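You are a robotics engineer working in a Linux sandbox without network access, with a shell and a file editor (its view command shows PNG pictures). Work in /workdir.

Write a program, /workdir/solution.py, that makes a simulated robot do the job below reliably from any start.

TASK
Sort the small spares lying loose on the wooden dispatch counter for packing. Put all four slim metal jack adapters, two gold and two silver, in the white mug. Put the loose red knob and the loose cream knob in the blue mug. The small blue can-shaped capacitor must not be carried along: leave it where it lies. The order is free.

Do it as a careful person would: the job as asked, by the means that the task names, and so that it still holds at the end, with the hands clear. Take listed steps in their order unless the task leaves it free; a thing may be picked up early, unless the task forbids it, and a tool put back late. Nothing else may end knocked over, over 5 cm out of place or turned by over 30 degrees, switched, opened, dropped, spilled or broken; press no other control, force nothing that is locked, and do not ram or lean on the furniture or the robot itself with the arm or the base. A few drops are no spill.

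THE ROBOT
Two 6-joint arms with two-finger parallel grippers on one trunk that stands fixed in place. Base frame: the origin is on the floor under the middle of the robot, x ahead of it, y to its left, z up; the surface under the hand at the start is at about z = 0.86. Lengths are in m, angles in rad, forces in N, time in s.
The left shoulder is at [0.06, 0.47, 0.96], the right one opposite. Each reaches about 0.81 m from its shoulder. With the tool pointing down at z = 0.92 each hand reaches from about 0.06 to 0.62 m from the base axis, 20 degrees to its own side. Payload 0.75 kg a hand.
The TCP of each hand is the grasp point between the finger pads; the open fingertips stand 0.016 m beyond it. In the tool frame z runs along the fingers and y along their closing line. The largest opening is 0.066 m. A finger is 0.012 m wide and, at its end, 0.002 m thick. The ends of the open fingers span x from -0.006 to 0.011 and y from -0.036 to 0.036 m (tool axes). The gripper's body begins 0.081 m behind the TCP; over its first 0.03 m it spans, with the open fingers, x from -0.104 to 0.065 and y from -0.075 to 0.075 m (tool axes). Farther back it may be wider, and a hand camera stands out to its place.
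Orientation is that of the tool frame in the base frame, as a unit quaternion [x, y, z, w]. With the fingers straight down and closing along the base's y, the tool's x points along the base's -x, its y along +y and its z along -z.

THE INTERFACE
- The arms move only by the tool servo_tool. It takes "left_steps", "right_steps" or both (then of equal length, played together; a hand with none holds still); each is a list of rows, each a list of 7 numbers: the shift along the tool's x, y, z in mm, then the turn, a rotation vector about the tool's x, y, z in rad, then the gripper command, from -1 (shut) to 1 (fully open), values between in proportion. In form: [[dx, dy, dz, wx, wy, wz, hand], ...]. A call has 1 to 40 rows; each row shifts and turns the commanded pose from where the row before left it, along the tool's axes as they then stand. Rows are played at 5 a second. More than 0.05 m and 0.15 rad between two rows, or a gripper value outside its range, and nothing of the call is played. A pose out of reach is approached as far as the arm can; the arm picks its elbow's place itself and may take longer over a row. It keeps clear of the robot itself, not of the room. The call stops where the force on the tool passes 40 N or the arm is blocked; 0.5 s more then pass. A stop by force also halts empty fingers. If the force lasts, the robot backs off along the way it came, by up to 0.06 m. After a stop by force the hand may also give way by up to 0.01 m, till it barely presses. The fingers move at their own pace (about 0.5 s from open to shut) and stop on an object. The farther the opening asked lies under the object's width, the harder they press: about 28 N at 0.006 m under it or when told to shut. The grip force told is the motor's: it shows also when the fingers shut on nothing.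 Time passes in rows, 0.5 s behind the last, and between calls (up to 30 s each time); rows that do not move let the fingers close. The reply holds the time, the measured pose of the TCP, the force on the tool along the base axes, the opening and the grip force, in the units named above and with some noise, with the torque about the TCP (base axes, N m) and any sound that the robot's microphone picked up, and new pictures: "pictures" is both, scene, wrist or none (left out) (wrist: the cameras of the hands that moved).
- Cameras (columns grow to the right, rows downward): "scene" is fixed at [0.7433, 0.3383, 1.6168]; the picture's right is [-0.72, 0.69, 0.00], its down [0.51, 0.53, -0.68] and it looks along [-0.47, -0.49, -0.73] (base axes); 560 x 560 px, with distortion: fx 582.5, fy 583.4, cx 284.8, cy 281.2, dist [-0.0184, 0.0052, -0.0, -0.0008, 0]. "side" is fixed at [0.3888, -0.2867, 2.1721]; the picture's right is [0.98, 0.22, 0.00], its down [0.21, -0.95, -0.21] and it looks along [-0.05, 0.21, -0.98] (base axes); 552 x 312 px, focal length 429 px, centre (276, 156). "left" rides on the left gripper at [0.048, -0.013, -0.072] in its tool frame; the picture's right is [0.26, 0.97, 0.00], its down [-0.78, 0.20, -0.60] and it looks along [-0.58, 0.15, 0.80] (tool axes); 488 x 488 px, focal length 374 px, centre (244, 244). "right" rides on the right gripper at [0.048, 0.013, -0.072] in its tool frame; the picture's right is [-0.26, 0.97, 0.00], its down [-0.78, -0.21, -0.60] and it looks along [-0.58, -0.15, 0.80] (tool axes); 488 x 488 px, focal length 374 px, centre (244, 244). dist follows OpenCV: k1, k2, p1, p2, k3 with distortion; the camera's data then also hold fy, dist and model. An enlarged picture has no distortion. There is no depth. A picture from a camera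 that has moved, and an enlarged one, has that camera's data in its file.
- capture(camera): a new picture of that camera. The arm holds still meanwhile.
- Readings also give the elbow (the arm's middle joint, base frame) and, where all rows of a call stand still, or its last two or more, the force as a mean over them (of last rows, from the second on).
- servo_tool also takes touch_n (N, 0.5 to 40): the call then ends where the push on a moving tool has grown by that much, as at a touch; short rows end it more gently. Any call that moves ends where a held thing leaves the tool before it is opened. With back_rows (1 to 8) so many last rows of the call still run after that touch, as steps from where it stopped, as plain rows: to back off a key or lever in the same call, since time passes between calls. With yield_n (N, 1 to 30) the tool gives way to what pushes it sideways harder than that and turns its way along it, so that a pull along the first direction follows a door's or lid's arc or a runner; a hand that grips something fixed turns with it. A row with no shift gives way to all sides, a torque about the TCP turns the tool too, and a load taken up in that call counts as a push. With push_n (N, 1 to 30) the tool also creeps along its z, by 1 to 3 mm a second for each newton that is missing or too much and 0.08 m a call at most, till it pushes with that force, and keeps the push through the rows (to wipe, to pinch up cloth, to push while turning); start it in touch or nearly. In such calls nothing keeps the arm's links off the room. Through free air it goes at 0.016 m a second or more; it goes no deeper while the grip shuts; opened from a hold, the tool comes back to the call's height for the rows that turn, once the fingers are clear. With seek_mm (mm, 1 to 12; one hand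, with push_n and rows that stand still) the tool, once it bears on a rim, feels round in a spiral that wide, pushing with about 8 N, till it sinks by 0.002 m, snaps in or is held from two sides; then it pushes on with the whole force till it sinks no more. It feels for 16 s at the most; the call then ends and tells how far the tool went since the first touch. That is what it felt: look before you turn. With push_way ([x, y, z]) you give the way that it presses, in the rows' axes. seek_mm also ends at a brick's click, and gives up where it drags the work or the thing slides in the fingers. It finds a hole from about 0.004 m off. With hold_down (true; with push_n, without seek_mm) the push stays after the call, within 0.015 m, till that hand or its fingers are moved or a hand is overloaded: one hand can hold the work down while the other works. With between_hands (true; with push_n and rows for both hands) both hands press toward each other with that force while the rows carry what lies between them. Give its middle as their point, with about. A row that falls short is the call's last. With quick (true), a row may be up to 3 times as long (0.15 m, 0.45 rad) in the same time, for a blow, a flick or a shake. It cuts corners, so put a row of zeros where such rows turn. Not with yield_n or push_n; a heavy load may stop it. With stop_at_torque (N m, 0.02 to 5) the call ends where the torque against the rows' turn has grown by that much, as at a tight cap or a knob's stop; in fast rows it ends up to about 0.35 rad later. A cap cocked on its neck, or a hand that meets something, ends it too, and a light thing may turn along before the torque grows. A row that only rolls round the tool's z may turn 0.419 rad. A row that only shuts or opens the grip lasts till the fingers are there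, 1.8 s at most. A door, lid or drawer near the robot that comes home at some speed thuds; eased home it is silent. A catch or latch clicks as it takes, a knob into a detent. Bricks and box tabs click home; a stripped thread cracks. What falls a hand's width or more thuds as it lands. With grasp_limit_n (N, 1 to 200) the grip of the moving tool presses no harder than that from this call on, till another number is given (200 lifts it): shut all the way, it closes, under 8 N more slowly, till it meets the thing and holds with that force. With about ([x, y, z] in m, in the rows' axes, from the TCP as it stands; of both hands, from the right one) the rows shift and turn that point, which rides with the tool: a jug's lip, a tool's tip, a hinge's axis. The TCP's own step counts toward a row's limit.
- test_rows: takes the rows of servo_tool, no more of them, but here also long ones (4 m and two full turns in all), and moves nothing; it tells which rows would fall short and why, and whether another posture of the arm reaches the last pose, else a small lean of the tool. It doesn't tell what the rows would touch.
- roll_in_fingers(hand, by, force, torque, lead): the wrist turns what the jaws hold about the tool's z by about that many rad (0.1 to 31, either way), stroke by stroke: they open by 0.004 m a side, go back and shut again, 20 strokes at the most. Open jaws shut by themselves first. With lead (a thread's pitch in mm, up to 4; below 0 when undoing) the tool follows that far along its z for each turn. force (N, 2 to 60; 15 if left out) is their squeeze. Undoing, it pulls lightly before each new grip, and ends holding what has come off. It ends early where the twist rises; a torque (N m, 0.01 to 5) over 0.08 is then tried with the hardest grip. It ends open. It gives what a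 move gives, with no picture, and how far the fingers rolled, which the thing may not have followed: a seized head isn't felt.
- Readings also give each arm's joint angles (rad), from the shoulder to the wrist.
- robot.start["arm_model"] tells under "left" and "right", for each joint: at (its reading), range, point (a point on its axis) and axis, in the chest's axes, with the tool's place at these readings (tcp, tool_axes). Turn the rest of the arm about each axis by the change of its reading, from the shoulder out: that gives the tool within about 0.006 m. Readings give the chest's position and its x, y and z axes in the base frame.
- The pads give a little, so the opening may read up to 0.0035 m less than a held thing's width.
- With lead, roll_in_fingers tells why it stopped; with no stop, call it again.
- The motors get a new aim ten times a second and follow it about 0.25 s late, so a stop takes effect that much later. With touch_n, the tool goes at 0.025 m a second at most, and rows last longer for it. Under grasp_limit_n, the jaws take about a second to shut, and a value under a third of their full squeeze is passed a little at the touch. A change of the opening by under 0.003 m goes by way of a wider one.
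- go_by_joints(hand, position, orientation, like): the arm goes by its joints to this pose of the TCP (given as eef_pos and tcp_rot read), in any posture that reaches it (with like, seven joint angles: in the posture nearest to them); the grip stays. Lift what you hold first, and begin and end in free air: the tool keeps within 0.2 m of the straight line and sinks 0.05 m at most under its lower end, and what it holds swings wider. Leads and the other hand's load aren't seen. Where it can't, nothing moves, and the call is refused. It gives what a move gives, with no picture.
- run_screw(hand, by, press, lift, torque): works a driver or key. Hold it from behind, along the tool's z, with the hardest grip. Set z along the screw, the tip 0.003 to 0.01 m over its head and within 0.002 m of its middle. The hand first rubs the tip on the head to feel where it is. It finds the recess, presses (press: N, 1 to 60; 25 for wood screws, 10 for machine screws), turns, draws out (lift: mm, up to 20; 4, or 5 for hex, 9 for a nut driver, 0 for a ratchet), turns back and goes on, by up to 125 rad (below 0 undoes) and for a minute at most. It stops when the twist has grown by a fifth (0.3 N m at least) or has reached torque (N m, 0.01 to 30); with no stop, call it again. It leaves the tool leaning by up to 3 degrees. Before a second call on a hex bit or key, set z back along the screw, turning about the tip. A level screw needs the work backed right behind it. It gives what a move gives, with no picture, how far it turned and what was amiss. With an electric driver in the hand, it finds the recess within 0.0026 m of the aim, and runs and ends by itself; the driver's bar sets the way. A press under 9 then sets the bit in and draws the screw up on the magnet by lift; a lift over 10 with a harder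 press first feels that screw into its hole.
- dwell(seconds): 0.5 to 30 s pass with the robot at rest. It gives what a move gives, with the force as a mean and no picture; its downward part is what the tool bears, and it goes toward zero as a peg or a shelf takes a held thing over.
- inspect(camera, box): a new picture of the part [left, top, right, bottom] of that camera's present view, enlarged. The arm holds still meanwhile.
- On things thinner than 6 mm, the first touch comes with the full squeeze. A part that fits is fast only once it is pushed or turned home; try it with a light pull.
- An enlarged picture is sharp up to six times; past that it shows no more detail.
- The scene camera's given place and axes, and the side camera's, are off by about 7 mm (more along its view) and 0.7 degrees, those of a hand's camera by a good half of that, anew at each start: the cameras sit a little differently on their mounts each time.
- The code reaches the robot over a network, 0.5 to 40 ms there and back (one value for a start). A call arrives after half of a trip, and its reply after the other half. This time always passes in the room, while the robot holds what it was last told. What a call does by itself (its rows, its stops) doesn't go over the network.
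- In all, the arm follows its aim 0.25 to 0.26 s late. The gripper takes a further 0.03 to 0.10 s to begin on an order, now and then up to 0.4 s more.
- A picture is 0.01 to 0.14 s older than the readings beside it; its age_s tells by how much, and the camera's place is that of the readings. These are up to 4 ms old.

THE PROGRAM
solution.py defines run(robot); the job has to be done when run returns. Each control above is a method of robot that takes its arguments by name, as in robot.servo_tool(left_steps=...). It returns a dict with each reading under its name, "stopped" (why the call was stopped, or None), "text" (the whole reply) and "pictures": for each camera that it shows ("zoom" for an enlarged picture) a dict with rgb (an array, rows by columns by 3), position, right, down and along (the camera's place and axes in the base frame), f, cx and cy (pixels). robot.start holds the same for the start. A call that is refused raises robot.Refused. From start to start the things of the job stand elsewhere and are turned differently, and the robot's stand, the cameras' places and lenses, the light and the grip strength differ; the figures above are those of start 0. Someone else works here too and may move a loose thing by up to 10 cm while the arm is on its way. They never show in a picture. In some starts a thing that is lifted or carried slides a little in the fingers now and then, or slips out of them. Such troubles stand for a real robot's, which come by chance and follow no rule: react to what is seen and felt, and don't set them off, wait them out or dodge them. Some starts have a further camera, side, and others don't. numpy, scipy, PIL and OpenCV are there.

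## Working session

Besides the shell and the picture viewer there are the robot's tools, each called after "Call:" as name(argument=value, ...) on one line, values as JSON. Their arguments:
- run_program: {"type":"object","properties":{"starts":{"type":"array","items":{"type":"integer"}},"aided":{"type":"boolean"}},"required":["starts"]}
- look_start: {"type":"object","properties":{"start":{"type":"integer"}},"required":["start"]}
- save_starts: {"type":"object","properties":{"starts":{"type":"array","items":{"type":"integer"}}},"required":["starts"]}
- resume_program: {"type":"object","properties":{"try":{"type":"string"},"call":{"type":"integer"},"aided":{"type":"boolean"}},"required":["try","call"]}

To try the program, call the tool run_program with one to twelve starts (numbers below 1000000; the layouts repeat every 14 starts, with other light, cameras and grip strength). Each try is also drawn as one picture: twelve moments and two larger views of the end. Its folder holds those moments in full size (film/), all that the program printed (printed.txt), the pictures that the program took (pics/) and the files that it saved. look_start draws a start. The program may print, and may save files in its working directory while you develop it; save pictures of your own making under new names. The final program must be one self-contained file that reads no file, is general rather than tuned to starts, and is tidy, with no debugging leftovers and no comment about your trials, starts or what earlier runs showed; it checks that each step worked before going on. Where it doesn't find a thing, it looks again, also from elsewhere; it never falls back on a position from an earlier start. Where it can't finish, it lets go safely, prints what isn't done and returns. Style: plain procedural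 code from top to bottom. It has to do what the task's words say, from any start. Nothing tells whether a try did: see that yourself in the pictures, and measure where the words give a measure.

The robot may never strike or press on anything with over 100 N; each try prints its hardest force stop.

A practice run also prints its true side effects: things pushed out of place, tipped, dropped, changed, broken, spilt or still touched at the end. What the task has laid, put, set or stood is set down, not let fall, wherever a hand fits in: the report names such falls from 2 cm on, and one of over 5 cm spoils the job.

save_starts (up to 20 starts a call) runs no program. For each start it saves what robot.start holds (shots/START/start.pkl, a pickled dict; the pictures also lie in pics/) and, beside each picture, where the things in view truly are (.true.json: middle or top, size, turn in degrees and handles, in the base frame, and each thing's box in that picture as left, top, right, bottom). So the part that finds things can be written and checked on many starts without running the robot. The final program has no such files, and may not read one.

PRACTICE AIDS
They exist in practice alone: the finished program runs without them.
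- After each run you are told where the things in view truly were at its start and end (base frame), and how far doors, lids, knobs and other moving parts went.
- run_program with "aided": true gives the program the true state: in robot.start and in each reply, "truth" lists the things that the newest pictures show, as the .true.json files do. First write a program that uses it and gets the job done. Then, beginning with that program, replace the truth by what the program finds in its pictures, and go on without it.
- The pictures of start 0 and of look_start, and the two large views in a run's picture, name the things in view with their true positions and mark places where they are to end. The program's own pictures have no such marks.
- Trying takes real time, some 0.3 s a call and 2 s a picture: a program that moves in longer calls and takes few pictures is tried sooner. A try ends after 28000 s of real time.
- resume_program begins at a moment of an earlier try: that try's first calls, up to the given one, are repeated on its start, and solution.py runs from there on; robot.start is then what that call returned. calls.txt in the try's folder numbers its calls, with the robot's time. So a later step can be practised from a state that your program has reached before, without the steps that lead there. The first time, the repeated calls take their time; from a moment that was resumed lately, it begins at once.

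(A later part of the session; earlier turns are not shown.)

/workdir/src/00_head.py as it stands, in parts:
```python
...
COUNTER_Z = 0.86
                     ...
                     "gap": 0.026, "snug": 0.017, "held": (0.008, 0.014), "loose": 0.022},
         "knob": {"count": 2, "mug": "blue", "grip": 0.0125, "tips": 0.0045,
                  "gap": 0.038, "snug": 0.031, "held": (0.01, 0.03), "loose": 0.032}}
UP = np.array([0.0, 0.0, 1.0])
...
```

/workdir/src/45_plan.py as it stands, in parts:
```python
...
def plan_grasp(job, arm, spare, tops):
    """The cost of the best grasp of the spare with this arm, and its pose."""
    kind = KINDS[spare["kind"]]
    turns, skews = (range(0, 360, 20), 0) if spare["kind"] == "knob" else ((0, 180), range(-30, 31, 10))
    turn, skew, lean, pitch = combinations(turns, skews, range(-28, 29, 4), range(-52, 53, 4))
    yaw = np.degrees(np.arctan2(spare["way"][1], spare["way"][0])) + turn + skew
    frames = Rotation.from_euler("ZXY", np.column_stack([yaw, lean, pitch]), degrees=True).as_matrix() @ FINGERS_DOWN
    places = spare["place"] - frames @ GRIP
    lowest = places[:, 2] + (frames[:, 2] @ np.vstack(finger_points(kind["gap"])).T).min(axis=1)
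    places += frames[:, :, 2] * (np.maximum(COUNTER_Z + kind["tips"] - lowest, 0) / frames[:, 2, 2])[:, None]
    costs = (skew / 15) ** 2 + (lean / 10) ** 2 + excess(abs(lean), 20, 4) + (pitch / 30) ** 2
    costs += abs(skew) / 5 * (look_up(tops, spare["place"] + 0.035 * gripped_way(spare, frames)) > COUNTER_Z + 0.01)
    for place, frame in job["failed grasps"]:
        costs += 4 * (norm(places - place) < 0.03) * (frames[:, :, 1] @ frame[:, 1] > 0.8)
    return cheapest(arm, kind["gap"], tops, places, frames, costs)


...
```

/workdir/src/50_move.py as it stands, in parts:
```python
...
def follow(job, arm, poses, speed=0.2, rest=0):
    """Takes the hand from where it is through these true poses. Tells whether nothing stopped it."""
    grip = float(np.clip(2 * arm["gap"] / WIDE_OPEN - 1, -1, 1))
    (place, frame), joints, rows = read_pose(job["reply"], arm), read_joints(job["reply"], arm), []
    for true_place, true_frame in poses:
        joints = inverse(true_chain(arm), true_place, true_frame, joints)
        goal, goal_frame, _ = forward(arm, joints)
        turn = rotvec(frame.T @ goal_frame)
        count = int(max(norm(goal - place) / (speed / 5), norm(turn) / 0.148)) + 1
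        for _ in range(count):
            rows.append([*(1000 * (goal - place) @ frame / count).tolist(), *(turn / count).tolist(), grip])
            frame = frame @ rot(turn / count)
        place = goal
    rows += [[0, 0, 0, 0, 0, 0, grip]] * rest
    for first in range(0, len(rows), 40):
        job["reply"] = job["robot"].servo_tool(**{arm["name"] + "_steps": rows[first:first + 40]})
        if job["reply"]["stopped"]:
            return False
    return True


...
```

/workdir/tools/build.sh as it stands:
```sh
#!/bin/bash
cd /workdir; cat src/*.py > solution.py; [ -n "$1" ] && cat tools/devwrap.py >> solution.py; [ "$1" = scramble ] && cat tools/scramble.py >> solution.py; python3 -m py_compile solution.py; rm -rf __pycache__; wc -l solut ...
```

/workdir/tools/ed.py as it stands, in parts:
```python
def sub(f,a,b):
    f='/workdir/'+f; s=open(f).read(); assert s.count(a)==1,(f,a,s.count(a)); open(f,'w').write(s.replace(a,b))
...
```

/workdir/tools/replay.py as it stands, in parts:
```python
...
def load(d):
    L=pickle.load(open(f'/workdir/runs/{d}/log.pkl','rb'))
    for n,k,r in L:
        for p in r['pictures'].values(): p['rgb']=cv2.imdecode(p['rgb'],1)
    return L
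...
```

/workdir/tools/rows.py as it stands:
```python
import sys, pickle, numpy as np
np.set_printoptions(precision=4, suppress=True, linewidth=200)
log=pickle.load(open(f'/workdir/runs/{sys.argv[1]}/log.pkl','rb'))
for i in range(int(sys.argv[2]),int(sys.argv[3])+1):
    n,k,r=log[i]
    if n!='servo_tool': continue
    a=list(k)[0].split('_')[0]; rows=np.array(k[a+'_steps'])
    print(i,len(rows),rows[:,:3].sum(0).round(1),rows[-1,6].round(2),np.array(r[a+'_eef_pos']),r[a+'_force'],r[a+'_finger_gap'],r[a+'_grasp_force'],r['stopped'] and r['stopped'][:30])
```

```bash
cd /workdir && sed -n 30,46p runs/016_start220/calls.txt | cut -c1-260; grep find_spares runs/016_start220/dev.txt | cut -c1-250; python3 tools/rows.py 016_start220 33 43 2>&1 | cut -c1-250 | head -40; echo; grep -E "find_spares|find_mugs" runs/016_start225/dev.txt runs/016_start231/dev.txt runs/016_start232/dev.txt | cut -c1-270
```

```text
30 58.5 s capture
31 72.1 s servo_tool
32 72.1 s capture
33 80.5 s servo_tool
34 82.9 s servo_tool
35 82.9 s capture
36 83.8 s servo_tool
37 84.5 s servo_tool
38 86.1 s servo_tool
39 88.0 s servo_tool
40 90.5 s servo_tool
41 91.7 s servo_tool
42 98.0 s servo_tool
43 101.7 s servo_tool
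44 101.8 s capture
45 104.7 s servo_tool
46 104.7 s capture
[30 t=58.5] find_spares adapter(422,12,130)0.88 knob(483,44,0)0.87 adapter(383,-87,-175)0.84 adapter(464,-79,-165)0.82 adapter(412,-44,180)0.76 knob(507,197,0)0.74
[71 t=153.7] find_spares knob(483,44,0)0.87 adapter(374,97,130)0.84 adapter(383,-87,-175)0.84 adapter(463,-79,-165)0.82 adapter(412,-44,180)0.78 knob(507,197,0)0.68
[236 t=456.8] find_spares 
33 39 [62.3 47.  11.8] -0.21 [0.4176 0.015  1.0154] [-18.8, -23.1, -9.6] 0.0261 0.2 None
34 9 [ 15.6  28.5 109. ] -0.21 [0.4151 0.0173 0.903 ] [-19.4, -26.4, -4.4] 0.0261 0.1 None
36 2 [ 3.7  2.9 18. ] -0.21 [0.4164 0.0183 0.8888] [4.1, 4.6, 6.2] 0.0261 0.0 None
37 1 [2.3 3.1 7.3] -0.21 [0.4159 0.015  0.8788] [0.6, 0.3, 4.6] 0.0261 0.0 None
38 4 [0. 0. 0.] -1.0 [0.416  0.0145 0.877 ] [-10.4, -13.4, -0.1] 0.0 25.7 None
39 4 [0. 0. 0.] -0.21 [0.4175 0.0157 0.8785] [8.2, 10.3, 2.1] 0.026 0.1 None
40 10 [ -20.   -35.  -143.7] -0.21 [0.4166 0.018  0.9982] [6.2, 8.8, -4.0] 0.0257 0.1 None
41 2 [ -4.6  -9.2 -28. ] -0.21 [0.4162 0.0172 1.0343] [13.8, 19.2, 3.9] 0.0257 0.0 None
42 29 [ 407.7    9.2 -113. ] -0.21 [ 0.2724 -0.5005  1.0376] [12.8, -0.6, 4.0] 0.0257 0.0 None
43 16 [ -81.8 -109.3  -46.8] 1.0 [0.2862 0.3565 1.0871] [-7.8, 4.4, -9.3] 0.0662 0.1 None

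runs/016_start225/dev.txt:[30 t=58.3] find_mugs {'blue': ([537.0, -67.0], -42), 'white': ([557.0, -251.0], 27)}
runs/016_start225/dev.txt:[30 t=58.3] find_spares adapter(473,-225,-90)0.87 adapter(391,-255,29)0.85 knob(553,45,0)0.82 knob(371,3,0)0.82 adapter(474,-319,-165)0.79 adapter(327,-197,50)0.75
runs/016_start225/dev.txt:[138 t=272.3] find_mugs {'blue': ([537.0, -67.0], -42), 'white': ([557.0, -251.0], 24)}
runs/016_start225/dev.txt:[138 t=272.3] find_spares adapter(327,-196,50)0.83 knob(429,42,0)0.83 adapter(474,-320,-165)0.78
runs/016_start225/dev.txt:[235 t=446.8] find_mugs {'blue': ([537.0, -67.0], -42), 'white': ([557.0, -251.0], 27)}
runs/016_start225/dev.txt:[235 t=446.8] find_spares 
runs/016_start231/dev.txt:[30 t=58.4] find_mugs {'blue': ([526.0, 3.0], -6), 'white': ([619.0, -164.0], -90)}
runs/016_start231/dev.txt:[30 t=58.4] find_spares adapter(379,-166,55)0.90 adapter(552,-110,-149)0.90 knob(433,122,0)0.83 adapter(469,-155,160)0.81 adapter(373,-40,70)0.81 knob(376,126,0)0.74
runs/016_start231/dev.txt:[154 t=298.4] find_mugs {'blue': ([526.0, 3.0], -6), 'white': ([619.0, -164.0], -96)}
runs/016_start231/dev.txt:[154 t=298.4] find_spares adapter(401,8,70)0.84 knob(376,126,0)0.73
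runs/016_start231/dev.txt:[229 t=447.7] find_mugs {'blue': ([526.0, 3.0], -6), 'white': ([619.0, -164.0], -87)}
runs/016_start231/dev.txt:[229 t=447.7] find_spares 
runs/016_start232/dev.txt:[30 t=58.9] find_mugs {'blue': ([613.0, 45.0], 87), 'white': ([612.0, -155.0], -90)}
runs/016_start232/dev.txt:[30 t=58.9] find_spares adapter(571,-33,-59)0.90 adapter(342,-104,-100)0.90 adapter(505,-146,85)0.84 knob(485,-59,0)0.81 adapter(411,-24,155)0.80 knob(470,109,0)0.78
runs/016_start232/dev.txt:[141 t=283.8] find_mugs {'blue': ([613.0, 45.0], 87), 'white': ([612.0, -155.0], -93)}
runs/016_start232/dev.txt:[141 t=283.8] find_spares adapter(411,-24,155)0.83 knob(567,-69,0)0.80 knob(470,109,0)0.78
runs/016_start232/dev.txt:[246 t=471.7] find_mugs {'blue': ([613.0, 45.0], 87), 'white': ([612.0, -155.0], -90)}
runs/016_start232/dev.txt:[246 t=471.7] find_spares 
```

```bash
cd /workdir && cat tools/rows.py tools/calls.py
```

```text
import sys, pickle, numpy as np
np.set_printoptions(precision=4, suppress=True, linewidth=200)
log=pickle.load(open(f'/workdir/runs/{sys.argv[1]}/log.pkl','rb'))
for i in range(int(sys.argv[2]),int(sys.argv[3])+1):
    n,k,r=log[i]
    if n!='servo_tool': continue
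    a=list(k)[0].split('_')[0]; rows=np.array(k[a+'_steps'])
    print(i,len(rows),rows[:,:3].sum(0).round(1),rows[-1,6].round(2),np.array(r[a+'_eef_pos']),r[a+'_force'],r[a+'_finger_gap'],r[a+'_grasp_force'],r['stopped'] and r['stopped'][:30])
import sys; sys.path.insert(0,'/workdir/tools')
from replay import *; from mont import mont
# calls.py run cols size call...
L=load(sys.argv[1]); ims=[]
for c in sys.argv[4:]:
    for p in L[int(c)][2]['pictures'].values():
        im=(255*(p['rgb']/255.)**0.75).astype('u1'); cv2.putText(im,c,(4,24),0,0.9,(255,255,0),2); ims.append(im)
mont(ims,int(sys.argv[2]),(int(sys.argv[3]),)*2,'view/a.png')
```

```bash
cd /workdir && python3 tools/calls.py 016_start220 2 488 32 35
```

```text
(no output)
```

View /workdir/view/a.png

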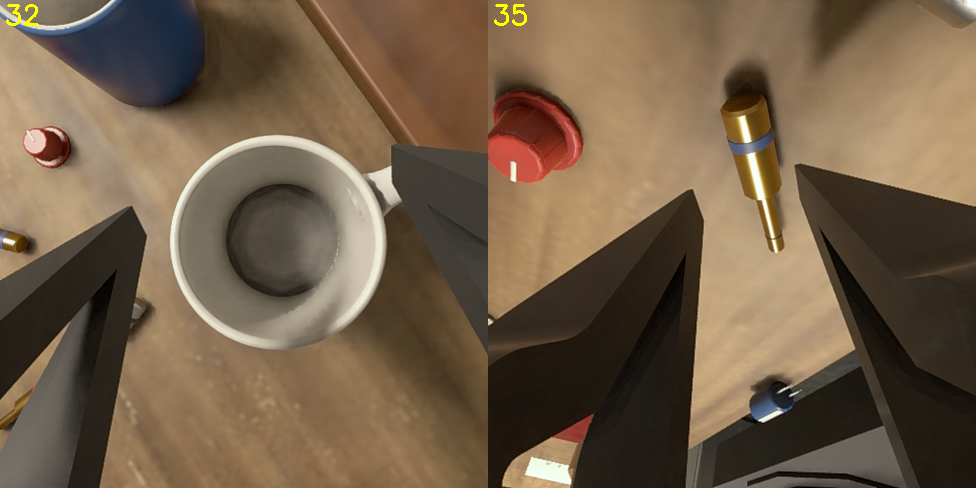

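```bash
cd /workdir && ls runs/016_start220/film; python3 - <<'E'
import pickle
log=pickle.load(open('/workdir/runs/016_start220/log.pkl','rb'))
for i in (34,36,37,38,39):
    print(i, log[i][2]['text'][:900].replace('\n',' | '))
    print()
E
```

```text
00_0s.png
01_22s.png
02_51s.png
03_81s.png
04_105s.png
05_128s.png
06_174s.png
07_207s.png
08_272s.png
09_327s.png
10_411s.png
11_465s.png
34 time_s: 82.9 | left_eef_pos: [0.2711, 0.5037, 1.0384] | left_tcp_rot: [-0.071, 0.997, -0.007, -0.003] | left_force: [2.4, 0.4, 0.2] | left_moment: [0.0, 0.0, 0.05] | left_finger_gap: 0.0662 | left_grasp_force: 0.1 | left_joint angles: [-0.171, -0.475, 0.0, 2.098, 0.012, 1.525, -0.031] | left_elbow: [-0.0227, 0.4561, 1.2542] | right_eef_pos: [0.4151, 0.0173, 0.903] | right_tcp_rot: [0.909, -0.406, -0.029, -0.093] | right_force: [-19.4, -26.4, -4.4] | right_moment: [0.31, -0.15, 0.03] | right_finger_gap: 0.0261 | right_grasp_force: 0.1 | right_joint angles: [0.908, 0.883, 0.0, 0.707, 0.103, 1.386, -1.405] | right_elbow: [0.2243, -0.2577, 1.1044] | right joints allow a turn about the tool's z of: [4.363, -1.571] | chest position: [-0.0, 0.0001, 0.9599] | chest axes: [[1.0, 0.0, 0.0], [0.0, 1.0, 0.0], [0.0, 0.0, 1.0]]

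36 time_s: 83.8 | left_eef_pos: [0.2711, 0.5037, 1.0384] | left_tcp_rot: [-0.071, 0.997, -0.007, -0.003] | left_force: [1.7, 0.3, -0.2] | left_moment: [-0.01, 0.0, 0.01] | left_finger_gap: 0.0662 | left_grasp_force: 0.1 | left_joint angles: [-0.171, -0.475, 0.0, 2.098, 0.012, 1.525, -0.031] | left_elbow: [-0.0227, 0.4561, 1.2542] | right_eef_pos: [0.4164, 0.0183, 0.8888] | right_tcp_rot: [0.908, -0.407, -0.028, -0.097] | right_force: [4.1, 4.6, 6.2] | right_moment: [-0.32, 0.27, -0.03] | right_finger_gap: 0.0261 | right_grasp_force: 0.0 | right_joint angles: [0.908, 0.885, 0.0, 0.749, 0.103, 1.332, -1.408] | right_elbow: [0.2237, -0.2582, 1.1032] | right joints allow a turn about the tool's z of: [4.363, -1.571] | chest position: [-0.0, 0.0001, 0.9599] | chest axes: [[1.0, 0.0, 0.0], [0.0, 1.0, 0.0], [0.0, 0.0, 1.0]]

37 time_s: 84.5 | left_eef_pos: [0.2711, 0.5037, 1.0384] | left_tcp_rot: [-0.071, 0.997, -0.007, -0.003] | left_force: [3.1, -0.2, -0.1] | left_moment: [0.04, -0.02, 0.06] | left_finger_gap: 0.0662 | left_grasp_force: 0.0 | left_joint angles: [-0.171, -0.475, 0.0, 2.098, 0.012, 1.525, -0.031] | left_elbow: [-0.0227, 0.4561, 1.2542] | right_eef_pos: [0.4159, 0.015, 0.8788] | right_tcp_rot: [0.908, -0.407, -0.025, -0.09] | right_force: [0.6, 0.3, 4.6] | right_moment: [-0.1, 0.17, 0.03] | right_finger_gap: 0.0261 | right_grasp_force: 0.0 | right_joint angles: [0.908, 0.887, 0.0, 0.78, 0.094, 1.312, -1.408] | right_elbow: [0.2237, -0.2582, 1.1032] | right joints allow a turn about the tool's z of: [4.363, -1.571] | chest position: [-0.0, 0.0001, 0.9599] | chest axes: [[1.0, 0.0, 0.0], [0.0, 1.0, 0.0], [0.0, 0.0, 1.0]]

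38 time_s: 86.1 | left_eef_pos: [0.2711, 0.5037, 1.0384] | left_tcp_rot: [-0.071, 0.997, -0.007, -0.003] | left_force: [2.5, -0.1, 0.1] | left_mean force: [2.38, 0.07, -0.24] | left_moment: [-0.02, 0.0, 0.03] | left_finger_gap: 0.0662 | left_grasp_force: 0.1 | left_joint angles: [-0.171, -0.475, 0.0, 2.098, 0.012, 1.525, -0.031] | left_elbow: [-0.0227, 0.4561, 1.2542] | right_eef_pos: [0.416, 0.0145, 0.877] | right_tcp_rot: [0.909, -0.406, -0.024, -0.089] | right_force: [-10.4, -13.4, -0.1] | right_mean force: [-11.34, -15.5, -0.1] | right_moment: [0.29, -0.08, -0.06] | right_finger_gap: 0.0 | right_grasp_force: 25.7 | right_joint angles: [0.908, 0.89, 0.0, 0.78, 0.091, 1.312, -1.41] | right_elbow: [0.2308, -0.2574, 1.1069] | right joints allow a turn about the tool's z of: [4.363, -1.571] | chest position: [-0.0, 0.0001, 0.9599] | chest axes: [[1.0, 0.0, 0.0], [0.0, 1.0, 0.0], [0.0, 0.0, 1.0]]

39 time_s: 88.0 | left_eef_pos: [0.2711, 0.5037, 1.0385] | left_tcp_rot: [-0.071, 0.997, -0.007, -0.003] | left_force: [2.1, 0.0, 1.2] | left_mean force: [2.11, 0.21, -0.03] | left_moment: [0.0, -0.04, 0.07] | left_finger_gap: 0.0662 | left_grasp_force: 0.0 | left_joint angles: [-0.171, -0.475, 0.0, 2.098, 0.012, 1.525, -0.031] | left_elbow: [-0.0227, 0.4561, 1.2542] | right_eef_pos: [0.4175, 0.0157, 0.8785] | right_tcp_rot: [0.909, -0.406, -0.022, -0.094] | right_force: [8.2, 10.3, 2.1] | right_mean force: [8.31, 10.48, 2.85] | right_moment: [0.02, -0.05, 0.02] | right_finger_gap: 0.026 | right_grasp_force: 0.1 | right_joint angles: [0.908, 0.888, 0.0, 0.778, 0.091, 1.306, -1.412] | right_elbow: [0.2308, -0.2574, 1.1069] | right joints allow a turn about the tool's z of: [4.363, -1.571] | chest position: [-0.0, 0.0001, 0.9599] | chest axes: [[1.0, 0.0, 0.0], [0.0, 1.0, 0.0], [0.0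, 0.0, 1.0]]
```

```bash
cd /workdir && (timeout 250 python3 tools/t_knob.py 016 2>&1 | tail -30); (timeout 250 python3 tools/t_bite.py 016 2>&1 | tail -50)
```

```text
22 pitch lean | low corner z,out | high corner z,out | sag z,out | gap gap
  0   1 |   7.0  -4.5 |   7.1   5.5 | -0.5 -0.2 |  18.2  18.2 True put_in True 016_start221
  0   0 |   7.6  -4.2 |   7.6   5.8 | -1.3 -0.2 |  18.5  18.5 True put_in True 016_start214
  0   0 |   7.3  -5.2 |   7.4   4.8 |  0.0 -0.3 |  18.4  18.4 True put_in True 016_start213
  1   0 |   7.2  -4.7 |   7.4   5.3 | -0.8 -0.1 |  18.1  18.1 True put_in True 016_start233
  1   0 |   7.9  -4.8 |   8.1   5.2 | -1.1  0.2 |  18.4  18.4 True put_in True 016_start232
  3   0 |   7.3  -5.5 |   7.9   4.5 |  0.3  0.5 |  18.2  18.2 True put_in True 016_start233
  3   0 |   7.2  -4.6 |   7.8   5.4 | -0.1  0.9 |  18.1  18.1 True set_down True 016_start226
  4   0 |   7.6  -4.5 |   8.3   5.5 | -1.6 -0.0 |  18.3  18.3 True put_in True 016_start226
  4   1 |   7.9  -4.6 |   8.6   5.4 | -1.4  1.1 |  18.2  18.2 True put_in True 016_start220
  6   0 |   7.3  -3.9 |   8.2   6.0 | -1.2  0.6 |  18.5  18.5 True put_in True 016_start222
  6   1 |   6.4  -4.1 |   7.5   5.8 | -0.6  0.2 |  18.7  18.7 True put_in True 016_start231
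  7   1 |   6.3  -4.2 |   7.5   5.7 | -0.6  0.2 |  18.1  18.0 True put_in True 016_start231
 12   1 |   5.7  -3.2 |   7.8   6.5 | -1.6 -0.5 |  18.4  18.4 True put_in True 016_start221
 13   1 |   5.7  -5.2 |   7.9   4.5 |  0.1  0.2 |  18.6  18.6 True put_in True 016_start222
 13   0 |   5.7  -4.1 |   7.9   5.6 | -0.5 -0.1 |  18.5  18.6 True put_in True 016_start220
 16   0 |   6.6  -3.2 |   9.3   6.4 | -1.3  0.3 |  18.3  18.3 True put_in True 016_start226
 18   1 |   6.7  -3.3 |   9.7   6.3 | -1.7  0.3 |  18.1  18.1 True put_in True 016_start213
 20   1 |   6.7  -2.9 |  10.0   6.5 | -2.0 -0.4 |  18.0  18.0 True put_in True 016_start214
 20   0 |   4.9  -3.2 |   8.3   6.2 |  0.1  1.4 |  17.9  17.9 True put_in True 016_start225
 25   4 |   5.0  -2.9 |   9.2   6.2 | -0.1 -0.5 |  17.7  17.7 True put_in True 016_start225
 32   1 |   5.1  -1.7 |  10.4   6.8 | -1.7 -0.1 |  25.5  38.0 False release [35  0 016_start232
 50   8 |   5.7  -2.6 |  13.3   3.8 |  2.3  1.6 |  18.2  18.2 True put_in True 016_start232
41 bite lean pitch lowest gap fz
 -1.1  12  42   1.4  11.2   3.9 True 016_start233
 -0.2  15  32   1.0  11.0   0.9 True 016_start226
 -0.1  24  15   0.7  11.3   2.7 True 016_start232
  0.5   4  34   2.0  11.6   6.2 True 016_start231
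  1.5  12  23   0.8  11.0   4.0 True 016_start220
  1.6   8   7   1.8  11.5   3.6 True 016_start231
  1.7   4  15   2.1  11.5   6.5 True 016_start221
  2.3   9  13   0.5  11.6   7.1 True 016_start232
  2.5   4  25   0.9  11.1   5.8 True 016_start225
  3.2   8   7   0.4   0.0   4.6 False 016_start220
  3.5   4   0   1.5  11.4   6.5 True 016_start222
  3.9   4   5   0.9  12.0   6.9 True 016_start213
  3.9   1   0   2.1  11.4   6.2 True 016_start226
  3.9   3   5   1.2  11.5   6.4 True 016_start221
  4.2   0   2   1.8  11.2   5.5 True 016_start213
  4.3   3   6   0.6  11.6   6.1 True 016_start225
  4.5   0   1   1.6  11.6   5.8 True 016_start231
  4.5   0   0   1.5  11.6   5.6 True 016_start232
  4.6   0  12   0.6  11.5   3.5 True 016_start214
  4.7   1   0   1.3  11.5   5.7 True 016_start214
  4.7   1   1   1.3  11.3   6.6 True 016_start222
  4.7   0   1   1.4  11.3   5.3 True 016_start213
[-0.181  0.     0.889  2.001  2.113]
```

```bash
cd /workdir && python3 tools/rows.py 016_start232 101 113 | cut -c1-200; cat tools/t_knob.py; python3 - <<'E'
import json,glob
f=sorted(glob.glob('/workdir/shots/*/pics/*.true.json'))[0]
d=json.load(open(f))
for t in (d if isinstance(d,list) else d.get('things',d)):
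    print(t)
E
```

```text
101 28 [109.3  -7.5  22.9] 0.15 [ 0.484  -0.0537  1.0008] [-13.5, 15.6, -8.9] 0.038 0.0 None
102 9 [56.7 -3.5 79.9] 0.15 [ 0.4835 -0.0559  0.9161] [0.6, 0.4, 4.6] 0.038 0.1 None
104 3 [11.8 -0.3 16.2] 0.15 [ 0.4827 -0.0558  0.8969] [2.3, -3.7, 6.8] 0.038 0.1 None
105 2 [ 7.7  0.3 10.7] 0.15 [ 0.4831 -0.0547  0.885 ] [3.8, -4.6, 5.8] 0.038 0.1 None
106 1 [ 2.4 -0.4  3.5] 0.15 [ 0.4829 -0.0544  0.8802] [0.1, -1.1, 5.1] 0.038 0.0 None
107 4 [0. 0. 0.] -1.0 [ 0.4828 -0.0543  0.8785] [-10.2, 13.3, 1.9] 0.0255 22.9 None
108 10 [ -82.3    5.6 -117.1] -1.0 [ 0.4835 -0.0561  0.9874] [6.6, -9.4, -3.7] 0.0 18.5 None
109 2 [-21.3   1.3 -26.7] -1.0 [ 0.4833 -0.0559  0.9948] [-5.0, 5.2, -0.5] 0.0 18.0 stopped in row 2 (left hand): 
110 2 [-16.8   1.  -20.7] -1.0 [ 0.4837 -0.0571  0.9943] [16.2, -20.2, 1.2] 0.0 17.8 None
111 2 [-17.2   0.9 -21. ] -1.0 [ 0.4833 -0.0564  1.0199] [4.7, -5.3, -4.0] 0.0 18.4 None
112 4 [0. 0. 0.] 0.15 [ 0.4832 -0.0565  1.022 ] [-0.6, -0.3, -8.4] 0.038 0.1 None
113 20 [ 383.9   -7.2 -230.5] 1.0 [0.2979 0.3587 1.0943] [11.0, -6.4, 4.8] 0.0661 0.0 None
import sys,re; sys.path.insert(0,'/workdir/tools')
from replay import *
S=source(); R=[]
for d in sorted(glob.glob('runs/'+sys.argv[1]+'_*/cal.pkl')):
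    d=d.split('/')[1]
    try: L=pickle.load(open(f'runs/{d}/log.pkl','rb'))
    except Exception: continue
    arms=arms_of(S,d,L); txt=open(f'runs/{d}/dev.txt').read().split('SCRAMBLED')[-1].split('\n'); cur=None
    for i,l in enumerate(txt):
        m=re.match(r'\[(\d+) .*plan_move (\w+)\((-?\d+),(-?\d+)\S* (\w+)',l)
        if m: cur=(int(m[1]),m[5],np.array([int(m[3]),int(m[4]),860])/1000) if m[2] in('knob','red','cream') else None
        m=re.match(r'\[(\d+) .*pick_up \((\w+)',l)
        if m and cur:
            a=arms[cur[1]]; n=a['name']
            for c in range(cur[0]+1,int(m[1])):
                if L[c][0]=='servo_tool' and n+'_steps' in L[c][1] and L[c][1][n+'_steps'][-1][6]==-1:
                    p,f=S.hand_pose(L[c-1][2],a); p2,f2=S.hand_pose(L[c][2],a)
                    ex=S.unit(np.cross(f[:,1],S.UP)); ex*=np.sign(ex@f[:,2]+1e-9)
                    cs=np.array([p+f@[x,0,.016] for x in(-.002,.008)])-cur[2]; cs=cs[np.argsort(cs[:,2])]
                    nxt=next((x for x in txt[i+1:] if 'put_in' in x or 'set_down' in x or 'plan_move' in x),'')
                    R.append((abs(np.degrees(np.arcsin(f[2,0]))),abs(np.degrees(np.arcsin(f[2,1]))),cs[0,2]*1000,cs[0]@ex*1000,cs[1,2]*1000,cs[1]@ex*1000,(p2-p)[2]*1000,(p2-p)@ex*1000,L[c][2][n+'_finger_gap']*1000,L[int(m[1])][2][n+'_finger_gap']*1000,m[2],nxt.split('] ')[-1][:14],d)); break
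            cur=None
R.sort(); print(len(R),'pitch lean | low corner z,out | high corner z,out | sag z,out | gap gap')
for r in R: print('%3.0f %3.0f | %5.1f %5.1f | %5.1f %5.1f | %4.1f %4.1f | %5.1f %5.1f %s %s %s'%r)
{'name': 'jack adapter', 'centre': [0.43, -0.134, 0.866], 'size': [0.013, 0.058, 0.012], 'yaw': -72.0, 'tilt': 0, 'foot_top_z': [0.86, 0.872], 'box': [0, 129, 7, 143]}
{'name': 'mug', 'centre': [0.584, -0.12, 0.907], 'size': [0.116, 0.078, 0.095], 'yaw': 27.0, 'tilt': 0, 'foot_top_z': [0.86, 0.955], 'handles': [[0.632, -0.096, 0.915]], 'box': [28, 285, 57, 335]}
{'name': 'jack adapter', 'centre': [0.49, -0.082, 0.866], 'size': [0.013, 0.058, 0.012], 'yaw': 175.0, 'tilt': 0, 'foot_top_z': [0.86, 0.872]}
{'name': 'jack adapter', 'centre': [0.343, -0.263, 0.866], 'size': [0.013, 0.058, 0.012], 'yaw': -100.0, 'tilt': 0, 'foot_top_z': [0.86, 0.872]}
{'name': 'jack adapter', 'centre': [0.33, -0.041, 0.866], 'size': [0.013, 0.058, 0.012], 'yaw': 46.0, 'tilt': 0, 'foot_top_z': [0.86, 0.872], 'box': [77, 30, 133, 81]}
{'name': 'spare knob', 'centre': [0.459, 0.014, 0.869], 'size': [0.028, 0.027, 0.018], 'yaw': -90.0, 'tilt': 0, 'foot_top_z': [0.86, 0.878], 'box': [144, 183, 171, 209]}
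{'name': 'mug', 'centre': [0.58, 0.048, 0.907], 'size': [0.116, 0.078, 0.095], 'yaw': -45.0, 'tilt': 0, 'foot_top_z': [0.86, 0.955], 'handles': [[0.617, 0.01, 0.915]], 'box': [131, 249, 217, 351]}
{'name': 'spare knob', 'centre': [0.428, 0.113, 0.869], 'size': [0.028, 0.027, 0.018], 'yaw': -27.0, 'tilt': 0, 'foot_top_z': [0.86, 0.878], 'box': [240, 175, 265, 201]}
{'name': 'capacitor', 'centre': [0.365, 0.083, 0.869], 'size': [0.018, 0.045, 0.017], 'yaw': 17.0, 'tilt': 0, 'foot_top_z': [0.86, 0.877], 'box': [213, 119, 261, 140]}
{'name': 'rubber stamp', 'centre': [0.41, 0.23, 0.896], 'size': [0.06, 0.03, 0.072], 'yaw': 90.0, 'tilt': 0, 'foot_top_z': [0.86, 0.932], 'box': [331, 178, 393, 208]}
{'name': 'tape box', 'centre': [0.43, -0.387, 0.87], 'size': [0.179, 0.186, 0.021], 'yaw': 94.0, 'tilt': 0, 'foot_top_z': [0.86, 0.881]}
{'name': 'scale tare button', 'centre': [0.584, 0.25, 0.909], 'handles': [[0.584, 0.25, 0.912]], 'moves': 'slides', 'axis': [0.0, 0.0, -1.0], 'now': -0.0, 'shut_open': [0.0, 0.004], 'box': [321, 321, 336, 331]}
{'name': 'ink pad', 'centre': [0.41, 0.37, 0.866], 'size': [0.11, 0.072, 0.012], 'yaw': 93.0, 'tilt': 0, 'foot_top_z': [0.86, 0.872], 'box': [417, 180, 488, 245]}
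```

```bash
cd /workdir && for r in 012 014 015; do timeout 180 python3 tools/t_knob.py $r 2>&1 | awk 'NR>1' ; done | sort -k4 -n | head -40
```

```text
 32   0 |   3.3  -2.1 |   8.6   6.3 |  0.2 -0.1 |  25.1  25.1 True put_in True 014_start162
 17   0 |   3.4  -2.9 |   6.3   6.6 | -0.1  0.0 |  25.3  25.3 True put_in True 012_start115
  4   0 |   3.5  -4.6 |   4.2   5.4 |  0.1  0.0 |  18.5  18.5 True put_in True 014_start149
 32   0 |   3.7  -3.2 |   9.0   5.3 | -2.6 -0.7 |  25.8  25.8 True put_in True 014_start148
  3   0 |   3.8  -5.7 |   4.3   4.3 |  0.2  0.4 |  25.9  25.9 True put_in True 012_start113
  2   1 |   3.9  -4.8 |   4.1   5.2 |  2.0  0.6 |  25.6  25.6 True put_in True 012_start117
 16   1 |   3.9  -4.4 |   6.7   5.2 |  1.5  0.3 |  18.1  18.1 True put_in False 014_start142
 32   0 |   3.9  -3.1 |   9.1   5.5 |  0.0  1.1 |  25.5  25.5 True put_in False 014_start176
  2   0 |   4.1  -4.7 |   4.4   5.3 | -0.9 -0.2 |  25.6  25.6 True put_in True 012_start125
 18   0 |   4.1  -3.2 |   7.1   6.4 |  1.3  0.0 |  18.6  18.6 True put_in True 012_start112
  0   1 |   4.3  -5.2 |   4.4   4.8 |  0.7 -0.1 |  18.7  18.7 True put_in True 014_start140
 18   0 |   4.3  -3.1 |   7.4   6.4 |  0.5  0.3 |  18.4  18.4 True put_in True 014_start140
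  4   1 |   4.5  -4.4 |   5.2   5.6 | -0.5  1.1 |  18.1  18.1 True put_in True 012_start122
 12   1 |   4.6  -4.1 |   6.6   5.7 |  0.2  0.4 |  18.6  18.6 True put_in True 012_start119
 39   1 |   4.6  -1.0 |  10.9   6.8 |  1.1  0.5 |  25.4  25.4 True put_in True 015_start223
  4   0 |   4.7  -5.4 |   5.3   4.5 | -1.6  0.7 |  25.5  25.5 True put_in True 014_start190
  2   0 |   4.8  -4.3 |   5.1   5.7 | -0.2  0.1 |  19.0  19.0 True put_in False 014_start140
  4   0 |   4.9  -4.8 |   5.6   5.2 | -1.3 -0.2 |  25.4  25.4 True put_in True 012_start119
 11   0 |   4.9  -4.7 |   6.9   5.1 |  2.1  0.9 |  17.9  17.9 True put_in True 012_start123
 51   4 |   4.9  -2.9 |  12.7   3.3 | -2.6 -0.7 |   0.0  37.9 False release [ 30 - 014_start190
  0   0 |   5.0  -4.8 |   5.0   5.2 | -0.1  0.1 |  19.2  19.2 True put_in True 012_start123
  0   0 |   5.0  -5.2 |   5.0   4.8 | -1.4  0.0 |  25.8  25.8 True put_in False 014_start142
  0   1 |   5.0  -6.5 |   5.0   3.5 | -1.2  0.8 |  25.4  25.4 True put_in False 014_start142
  2   0 |   5.0  -4.7 |   5.3   5.3 | -0.5 -0.5 |  18.1  18.1 True put_in True 014_start149
  4   0 |   5.0  -3.9 |   5.7   6.1 | -1.8  0.4 |  25.5  25.5 True put_in False 014_start142
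  4   1 |   5.0  -4.8 |   5.7   5.1 | -2.0 -0.2 |  25.4  25.4 True put_in False 014_start142
 31   0 |   5.0  -2.3 |  10.3   6.2 | -1.1  0.7 |  25.2  25.2 True put_in True 014_start176
  1   2 |   5.1  -4.8 |   5.3   5.2 | -0.7 -0.1 |  19.4  19.4 True put_in True 014_start148
  4   0 |   5.1  -4.7 |   5.8   5.3 | -1.8 -0.2 |  25.7  25.7 True put_in False 014_start142
  8   0 |   5.1  -4.2 |   6.4   5.7 | -0.0  0.1 |  18.4  18.4 True set_down True 014_start142
  1   1 |   5.2  -4.6 |   5.4   5.4 | -1.7 -0.2 |  25.1  25.1 True put_in True 012_start117
  2   0 |   5.2  -4.3 |   5.6   5.7 | -0.4  0.2 |  19.2  19.2 True put_in True 012_start112
  6   1 |   5.2  -4.1 |   6.2   5.8 | -0.7 -0.1 |  18.9  18.9 True put_in True 012_start124
 25   4 |   5.2  -3.1 |   9.4   6.0 |  0.3 -0.2 |  18.7  18.7 True put_in True 012_start113
 32   1 |   5.2  -2.5 |  10.5   5.9 | -0.2  1.5 |  18.4  18.4 True put_in True 014_start204
 32   1 |   5.2  -2.5 |  10.5   6.0 | -3.1  0.4 |  25.1  25.1 True put_in True 015_start218
  0   0 |   5.3  -4.3 |   5.4   5.7 | -0.2  0.0 |  18.7  18.5 True put_in True 014_start162
  1   0 |   5.3  -4.2 |   5.5   5.8 | -0.2  0.0 |  19.1  19.1 True put_in False 014_start190
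  4   0 |   5.3  -4.8 |   5.9   5.2 |  0.9  0.7 |  18.8  18.8 True put_in True 014_start142
 32   0 |   5.3  -2.3 |  10.6   6.2 | -1.7 -0.2 |   0.1  37.9 False release [35  0 014_start190
```

```bash
cd /workdir && cp -r src src_v6
cat tools/t_plans.py | head -30; (timeout 280 python3 tools/t_plans.py 016 > /tmp/plans_before.txt 2>&1; tail -5 /tmp/plans_before.txt)
python3 - <<'E'
import sys; sys.path.insert(0,'tools')
from ed import *
sub('src/45_plan.py','''    places += frames[:, :, 2] * (np.maximum(COUNTER_Z + kind["tips"] - lowest, 0) / frames[:, 2, 2])[:, None]
''','''    upward = UP - frames[:, 2:, 1] * frames[:, :, 1]    # keeps the spare midway between the fingers
    places += upward * (np.maximum(COUNTER_Z + kind["tips"] - lowest, 0) / upward[:, 2])[:, None]
''')
sub('src/00_head.py','"tips": 0.0045','"tips": 0.0062')
sub('src/50_move.py','''        job["reply"] = job["robot"].servo_tool(**{arm["name"] + "_steps": rows[first:first + 40]})
''','''        try:
            job["reply"] = job["robot"].servo_tool(**{arm["name"] + "_steps": rows[first:first + 40]})
        except job["robot"].Refused:
            return False
''')
E
diff -r src src_v6
```

```text
import sys; sys.path.insert(0,'/workdir/tools')
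from replay import *
S=source()
for f in sorted(glob.glob('/tmp/job_*.pkl')):
    job=pickle.load(open(f,'rb')); out=[]
    for s in list(job['spares']):
        tops=S.obstacle_tops(job,s); pl=S.plan_move(job,s,tops)
        if pl is None: out.append('NONE'); continue
        c=S.plan_direct(job,pl[0],s,tops)
        out.append('%s%s %.0f/%.0f l%.0f%s'%(s['kind'][0],pl[0]['name'][0].upper(),c[0],min(c[1],99),abs(np.degrees(np.arcsin(pl[1][1][2,1]))),'' if pl[2] else ' RELAY'))
        job['spares']=[o for o in job['spares'] if o is not s]
    print(f[-6:-4],' | '.join(out),flush=True)
09 aR 0/-1 l0 | kR 0/3 l0 | aR 0/-1 l0 | aR 5/0 l16 | aR 0/-1 l0 | kL 0/0 l0
10 aR 1/-1 l8 | kL 0/0 l0 | aR 0/-1 l0 | aR 0/-1 l0 | aR 0/-1 l0 | kL 0/0 l0
11 aR 1/-1 l4 | aR 0/-1 l4 | aR 0/-1 l0 | kR 0/-1 l0 | kR 0/-1 l0 | aR 0/-1 l0
12 aR 0/-1 l0 | aR 0/-1 l0 | kL 0/0 l0 | kL 0/0 l0 | aR 0/-1 l0 | aR 0/-1 l0
13 aR 0/-1 l0 | aR 0/-1 l0 | aR 0/-1 l0 | kR 0/0 l0 | kR 2/0 l0 | aR 0/-1 l0
diff -r src/00_head.py src_v6/00_head.py
35c35
<          "knob": {"count": 2, "mug": "blue", "grip": 0.0125, "tips": 0.0062,
---
>          "knob": {"count": 2, "mug": "blue", "grip": 0.0125, "tips": 0.0045,
diff -r src/45_plan.py src_v6/45_plan.py
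65,66c65
<     upward = UP - frames[:, 2:, 1] * frames[:, :, 1]    # keeps the spare midway between the fingers
<     places += upward * (np.maximum(COUNTER_Z + kind["tips"] - lowest, 0) / upward[:, 2])[:, None]
---
>     places += frames[:, :, 2] * (np.maximum(COUNTER_Z + kind["tips"] - lowest, 0) / frames[:, 2, 2])[:, None]
diff -r src/50_move.py src_v6/50_move.py
18,21c18
<         try:
<             job["reply"] = job["robot"].servo_tool(**{arm["name"] + "_steps": rows[first:first + 40]})
<         except job["robot"].Refused:
<             return False
---
>         job["reply"] = job["robot"].servo_tool(**{arm["name"] + "_steps": rows[first:first + 40]})
```

```bash
cd /workdir && timeout 280 python3 tools/t_plans.py > /tmp/plans_after.txt 2>&1; diff /tmp/plans_before.txt /tmp/plans_after.txt; tools/build.sh dev; df -h /workdir | tail -1
```

```text
1,3c1,3
< 00 aR 0/-1 l0 | aR 2/0 l12 | kL 0/0 l0 | kL 0/0 l0 | aR 1/-1 l4 | aR 0/-1 l0
< 01 aR 1/-2 l0 | aR 0/-1 l0 | kL 1/3 l4 | kR 0/-0 l0 | aR 0/-1 l0 | aR 0/-1 l4
< 02 aR 0/-1 l0 | aR 0/-1 l0 | kL 0/-0 l0 | aR 0/-1 l0 | kR 0/6 l0 RELAY | aR 5/-3 l16
---
> 00 aR 0/-1 l0 | aR 2/0 l12 | kL 0/0 l0 | kL 0/0 l0 | aR 1/-0 l4 | aR 0/-1 l0
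> 01 aR 1/-2 l0 | aR 0/-1 l0 | kL 1/2 l4 | kR 0/-0 l0 | aR 0/-1 l0 | aR 0/-1 l4
> 02 aR 0/-1 l0 | aR 0/-1 l0 | kL 0/-0 l0 | aR 0/-1 l0 | kR 0/6 l0 RELAY | aR 5/-1 l20
6c6
< 05 aR 0/-1 l0 | aR 0/-1 l0 | aR 0/-2 l0 | aR 0/-1 l0 | kR 0/3 l0 | kL 0/1 l0
---
> 05 aR 0/-1 l0 | aR 0/-1 l0 | aR 0/-1 l0 | aR 0/-1 l0 | kR 0/3 l0 | kL 0/1 l0
10c10
< 09 aR 0/-1 l0 | kR 0/3 l0 | aR 0/-1 l0 | aR 5/0 l16 | aR 0/-1 l0 | kL 0/0 l0
---
> 09 aR 0/-1 l0 | kR 0/3 l0 | aR 0/-1 l0 | aR 6/0 l16 | aR 0/-1 l0 | kL 0/0 l0
1079 solution.py
/dev/vda        252G  6.7G   75G   9% /
```

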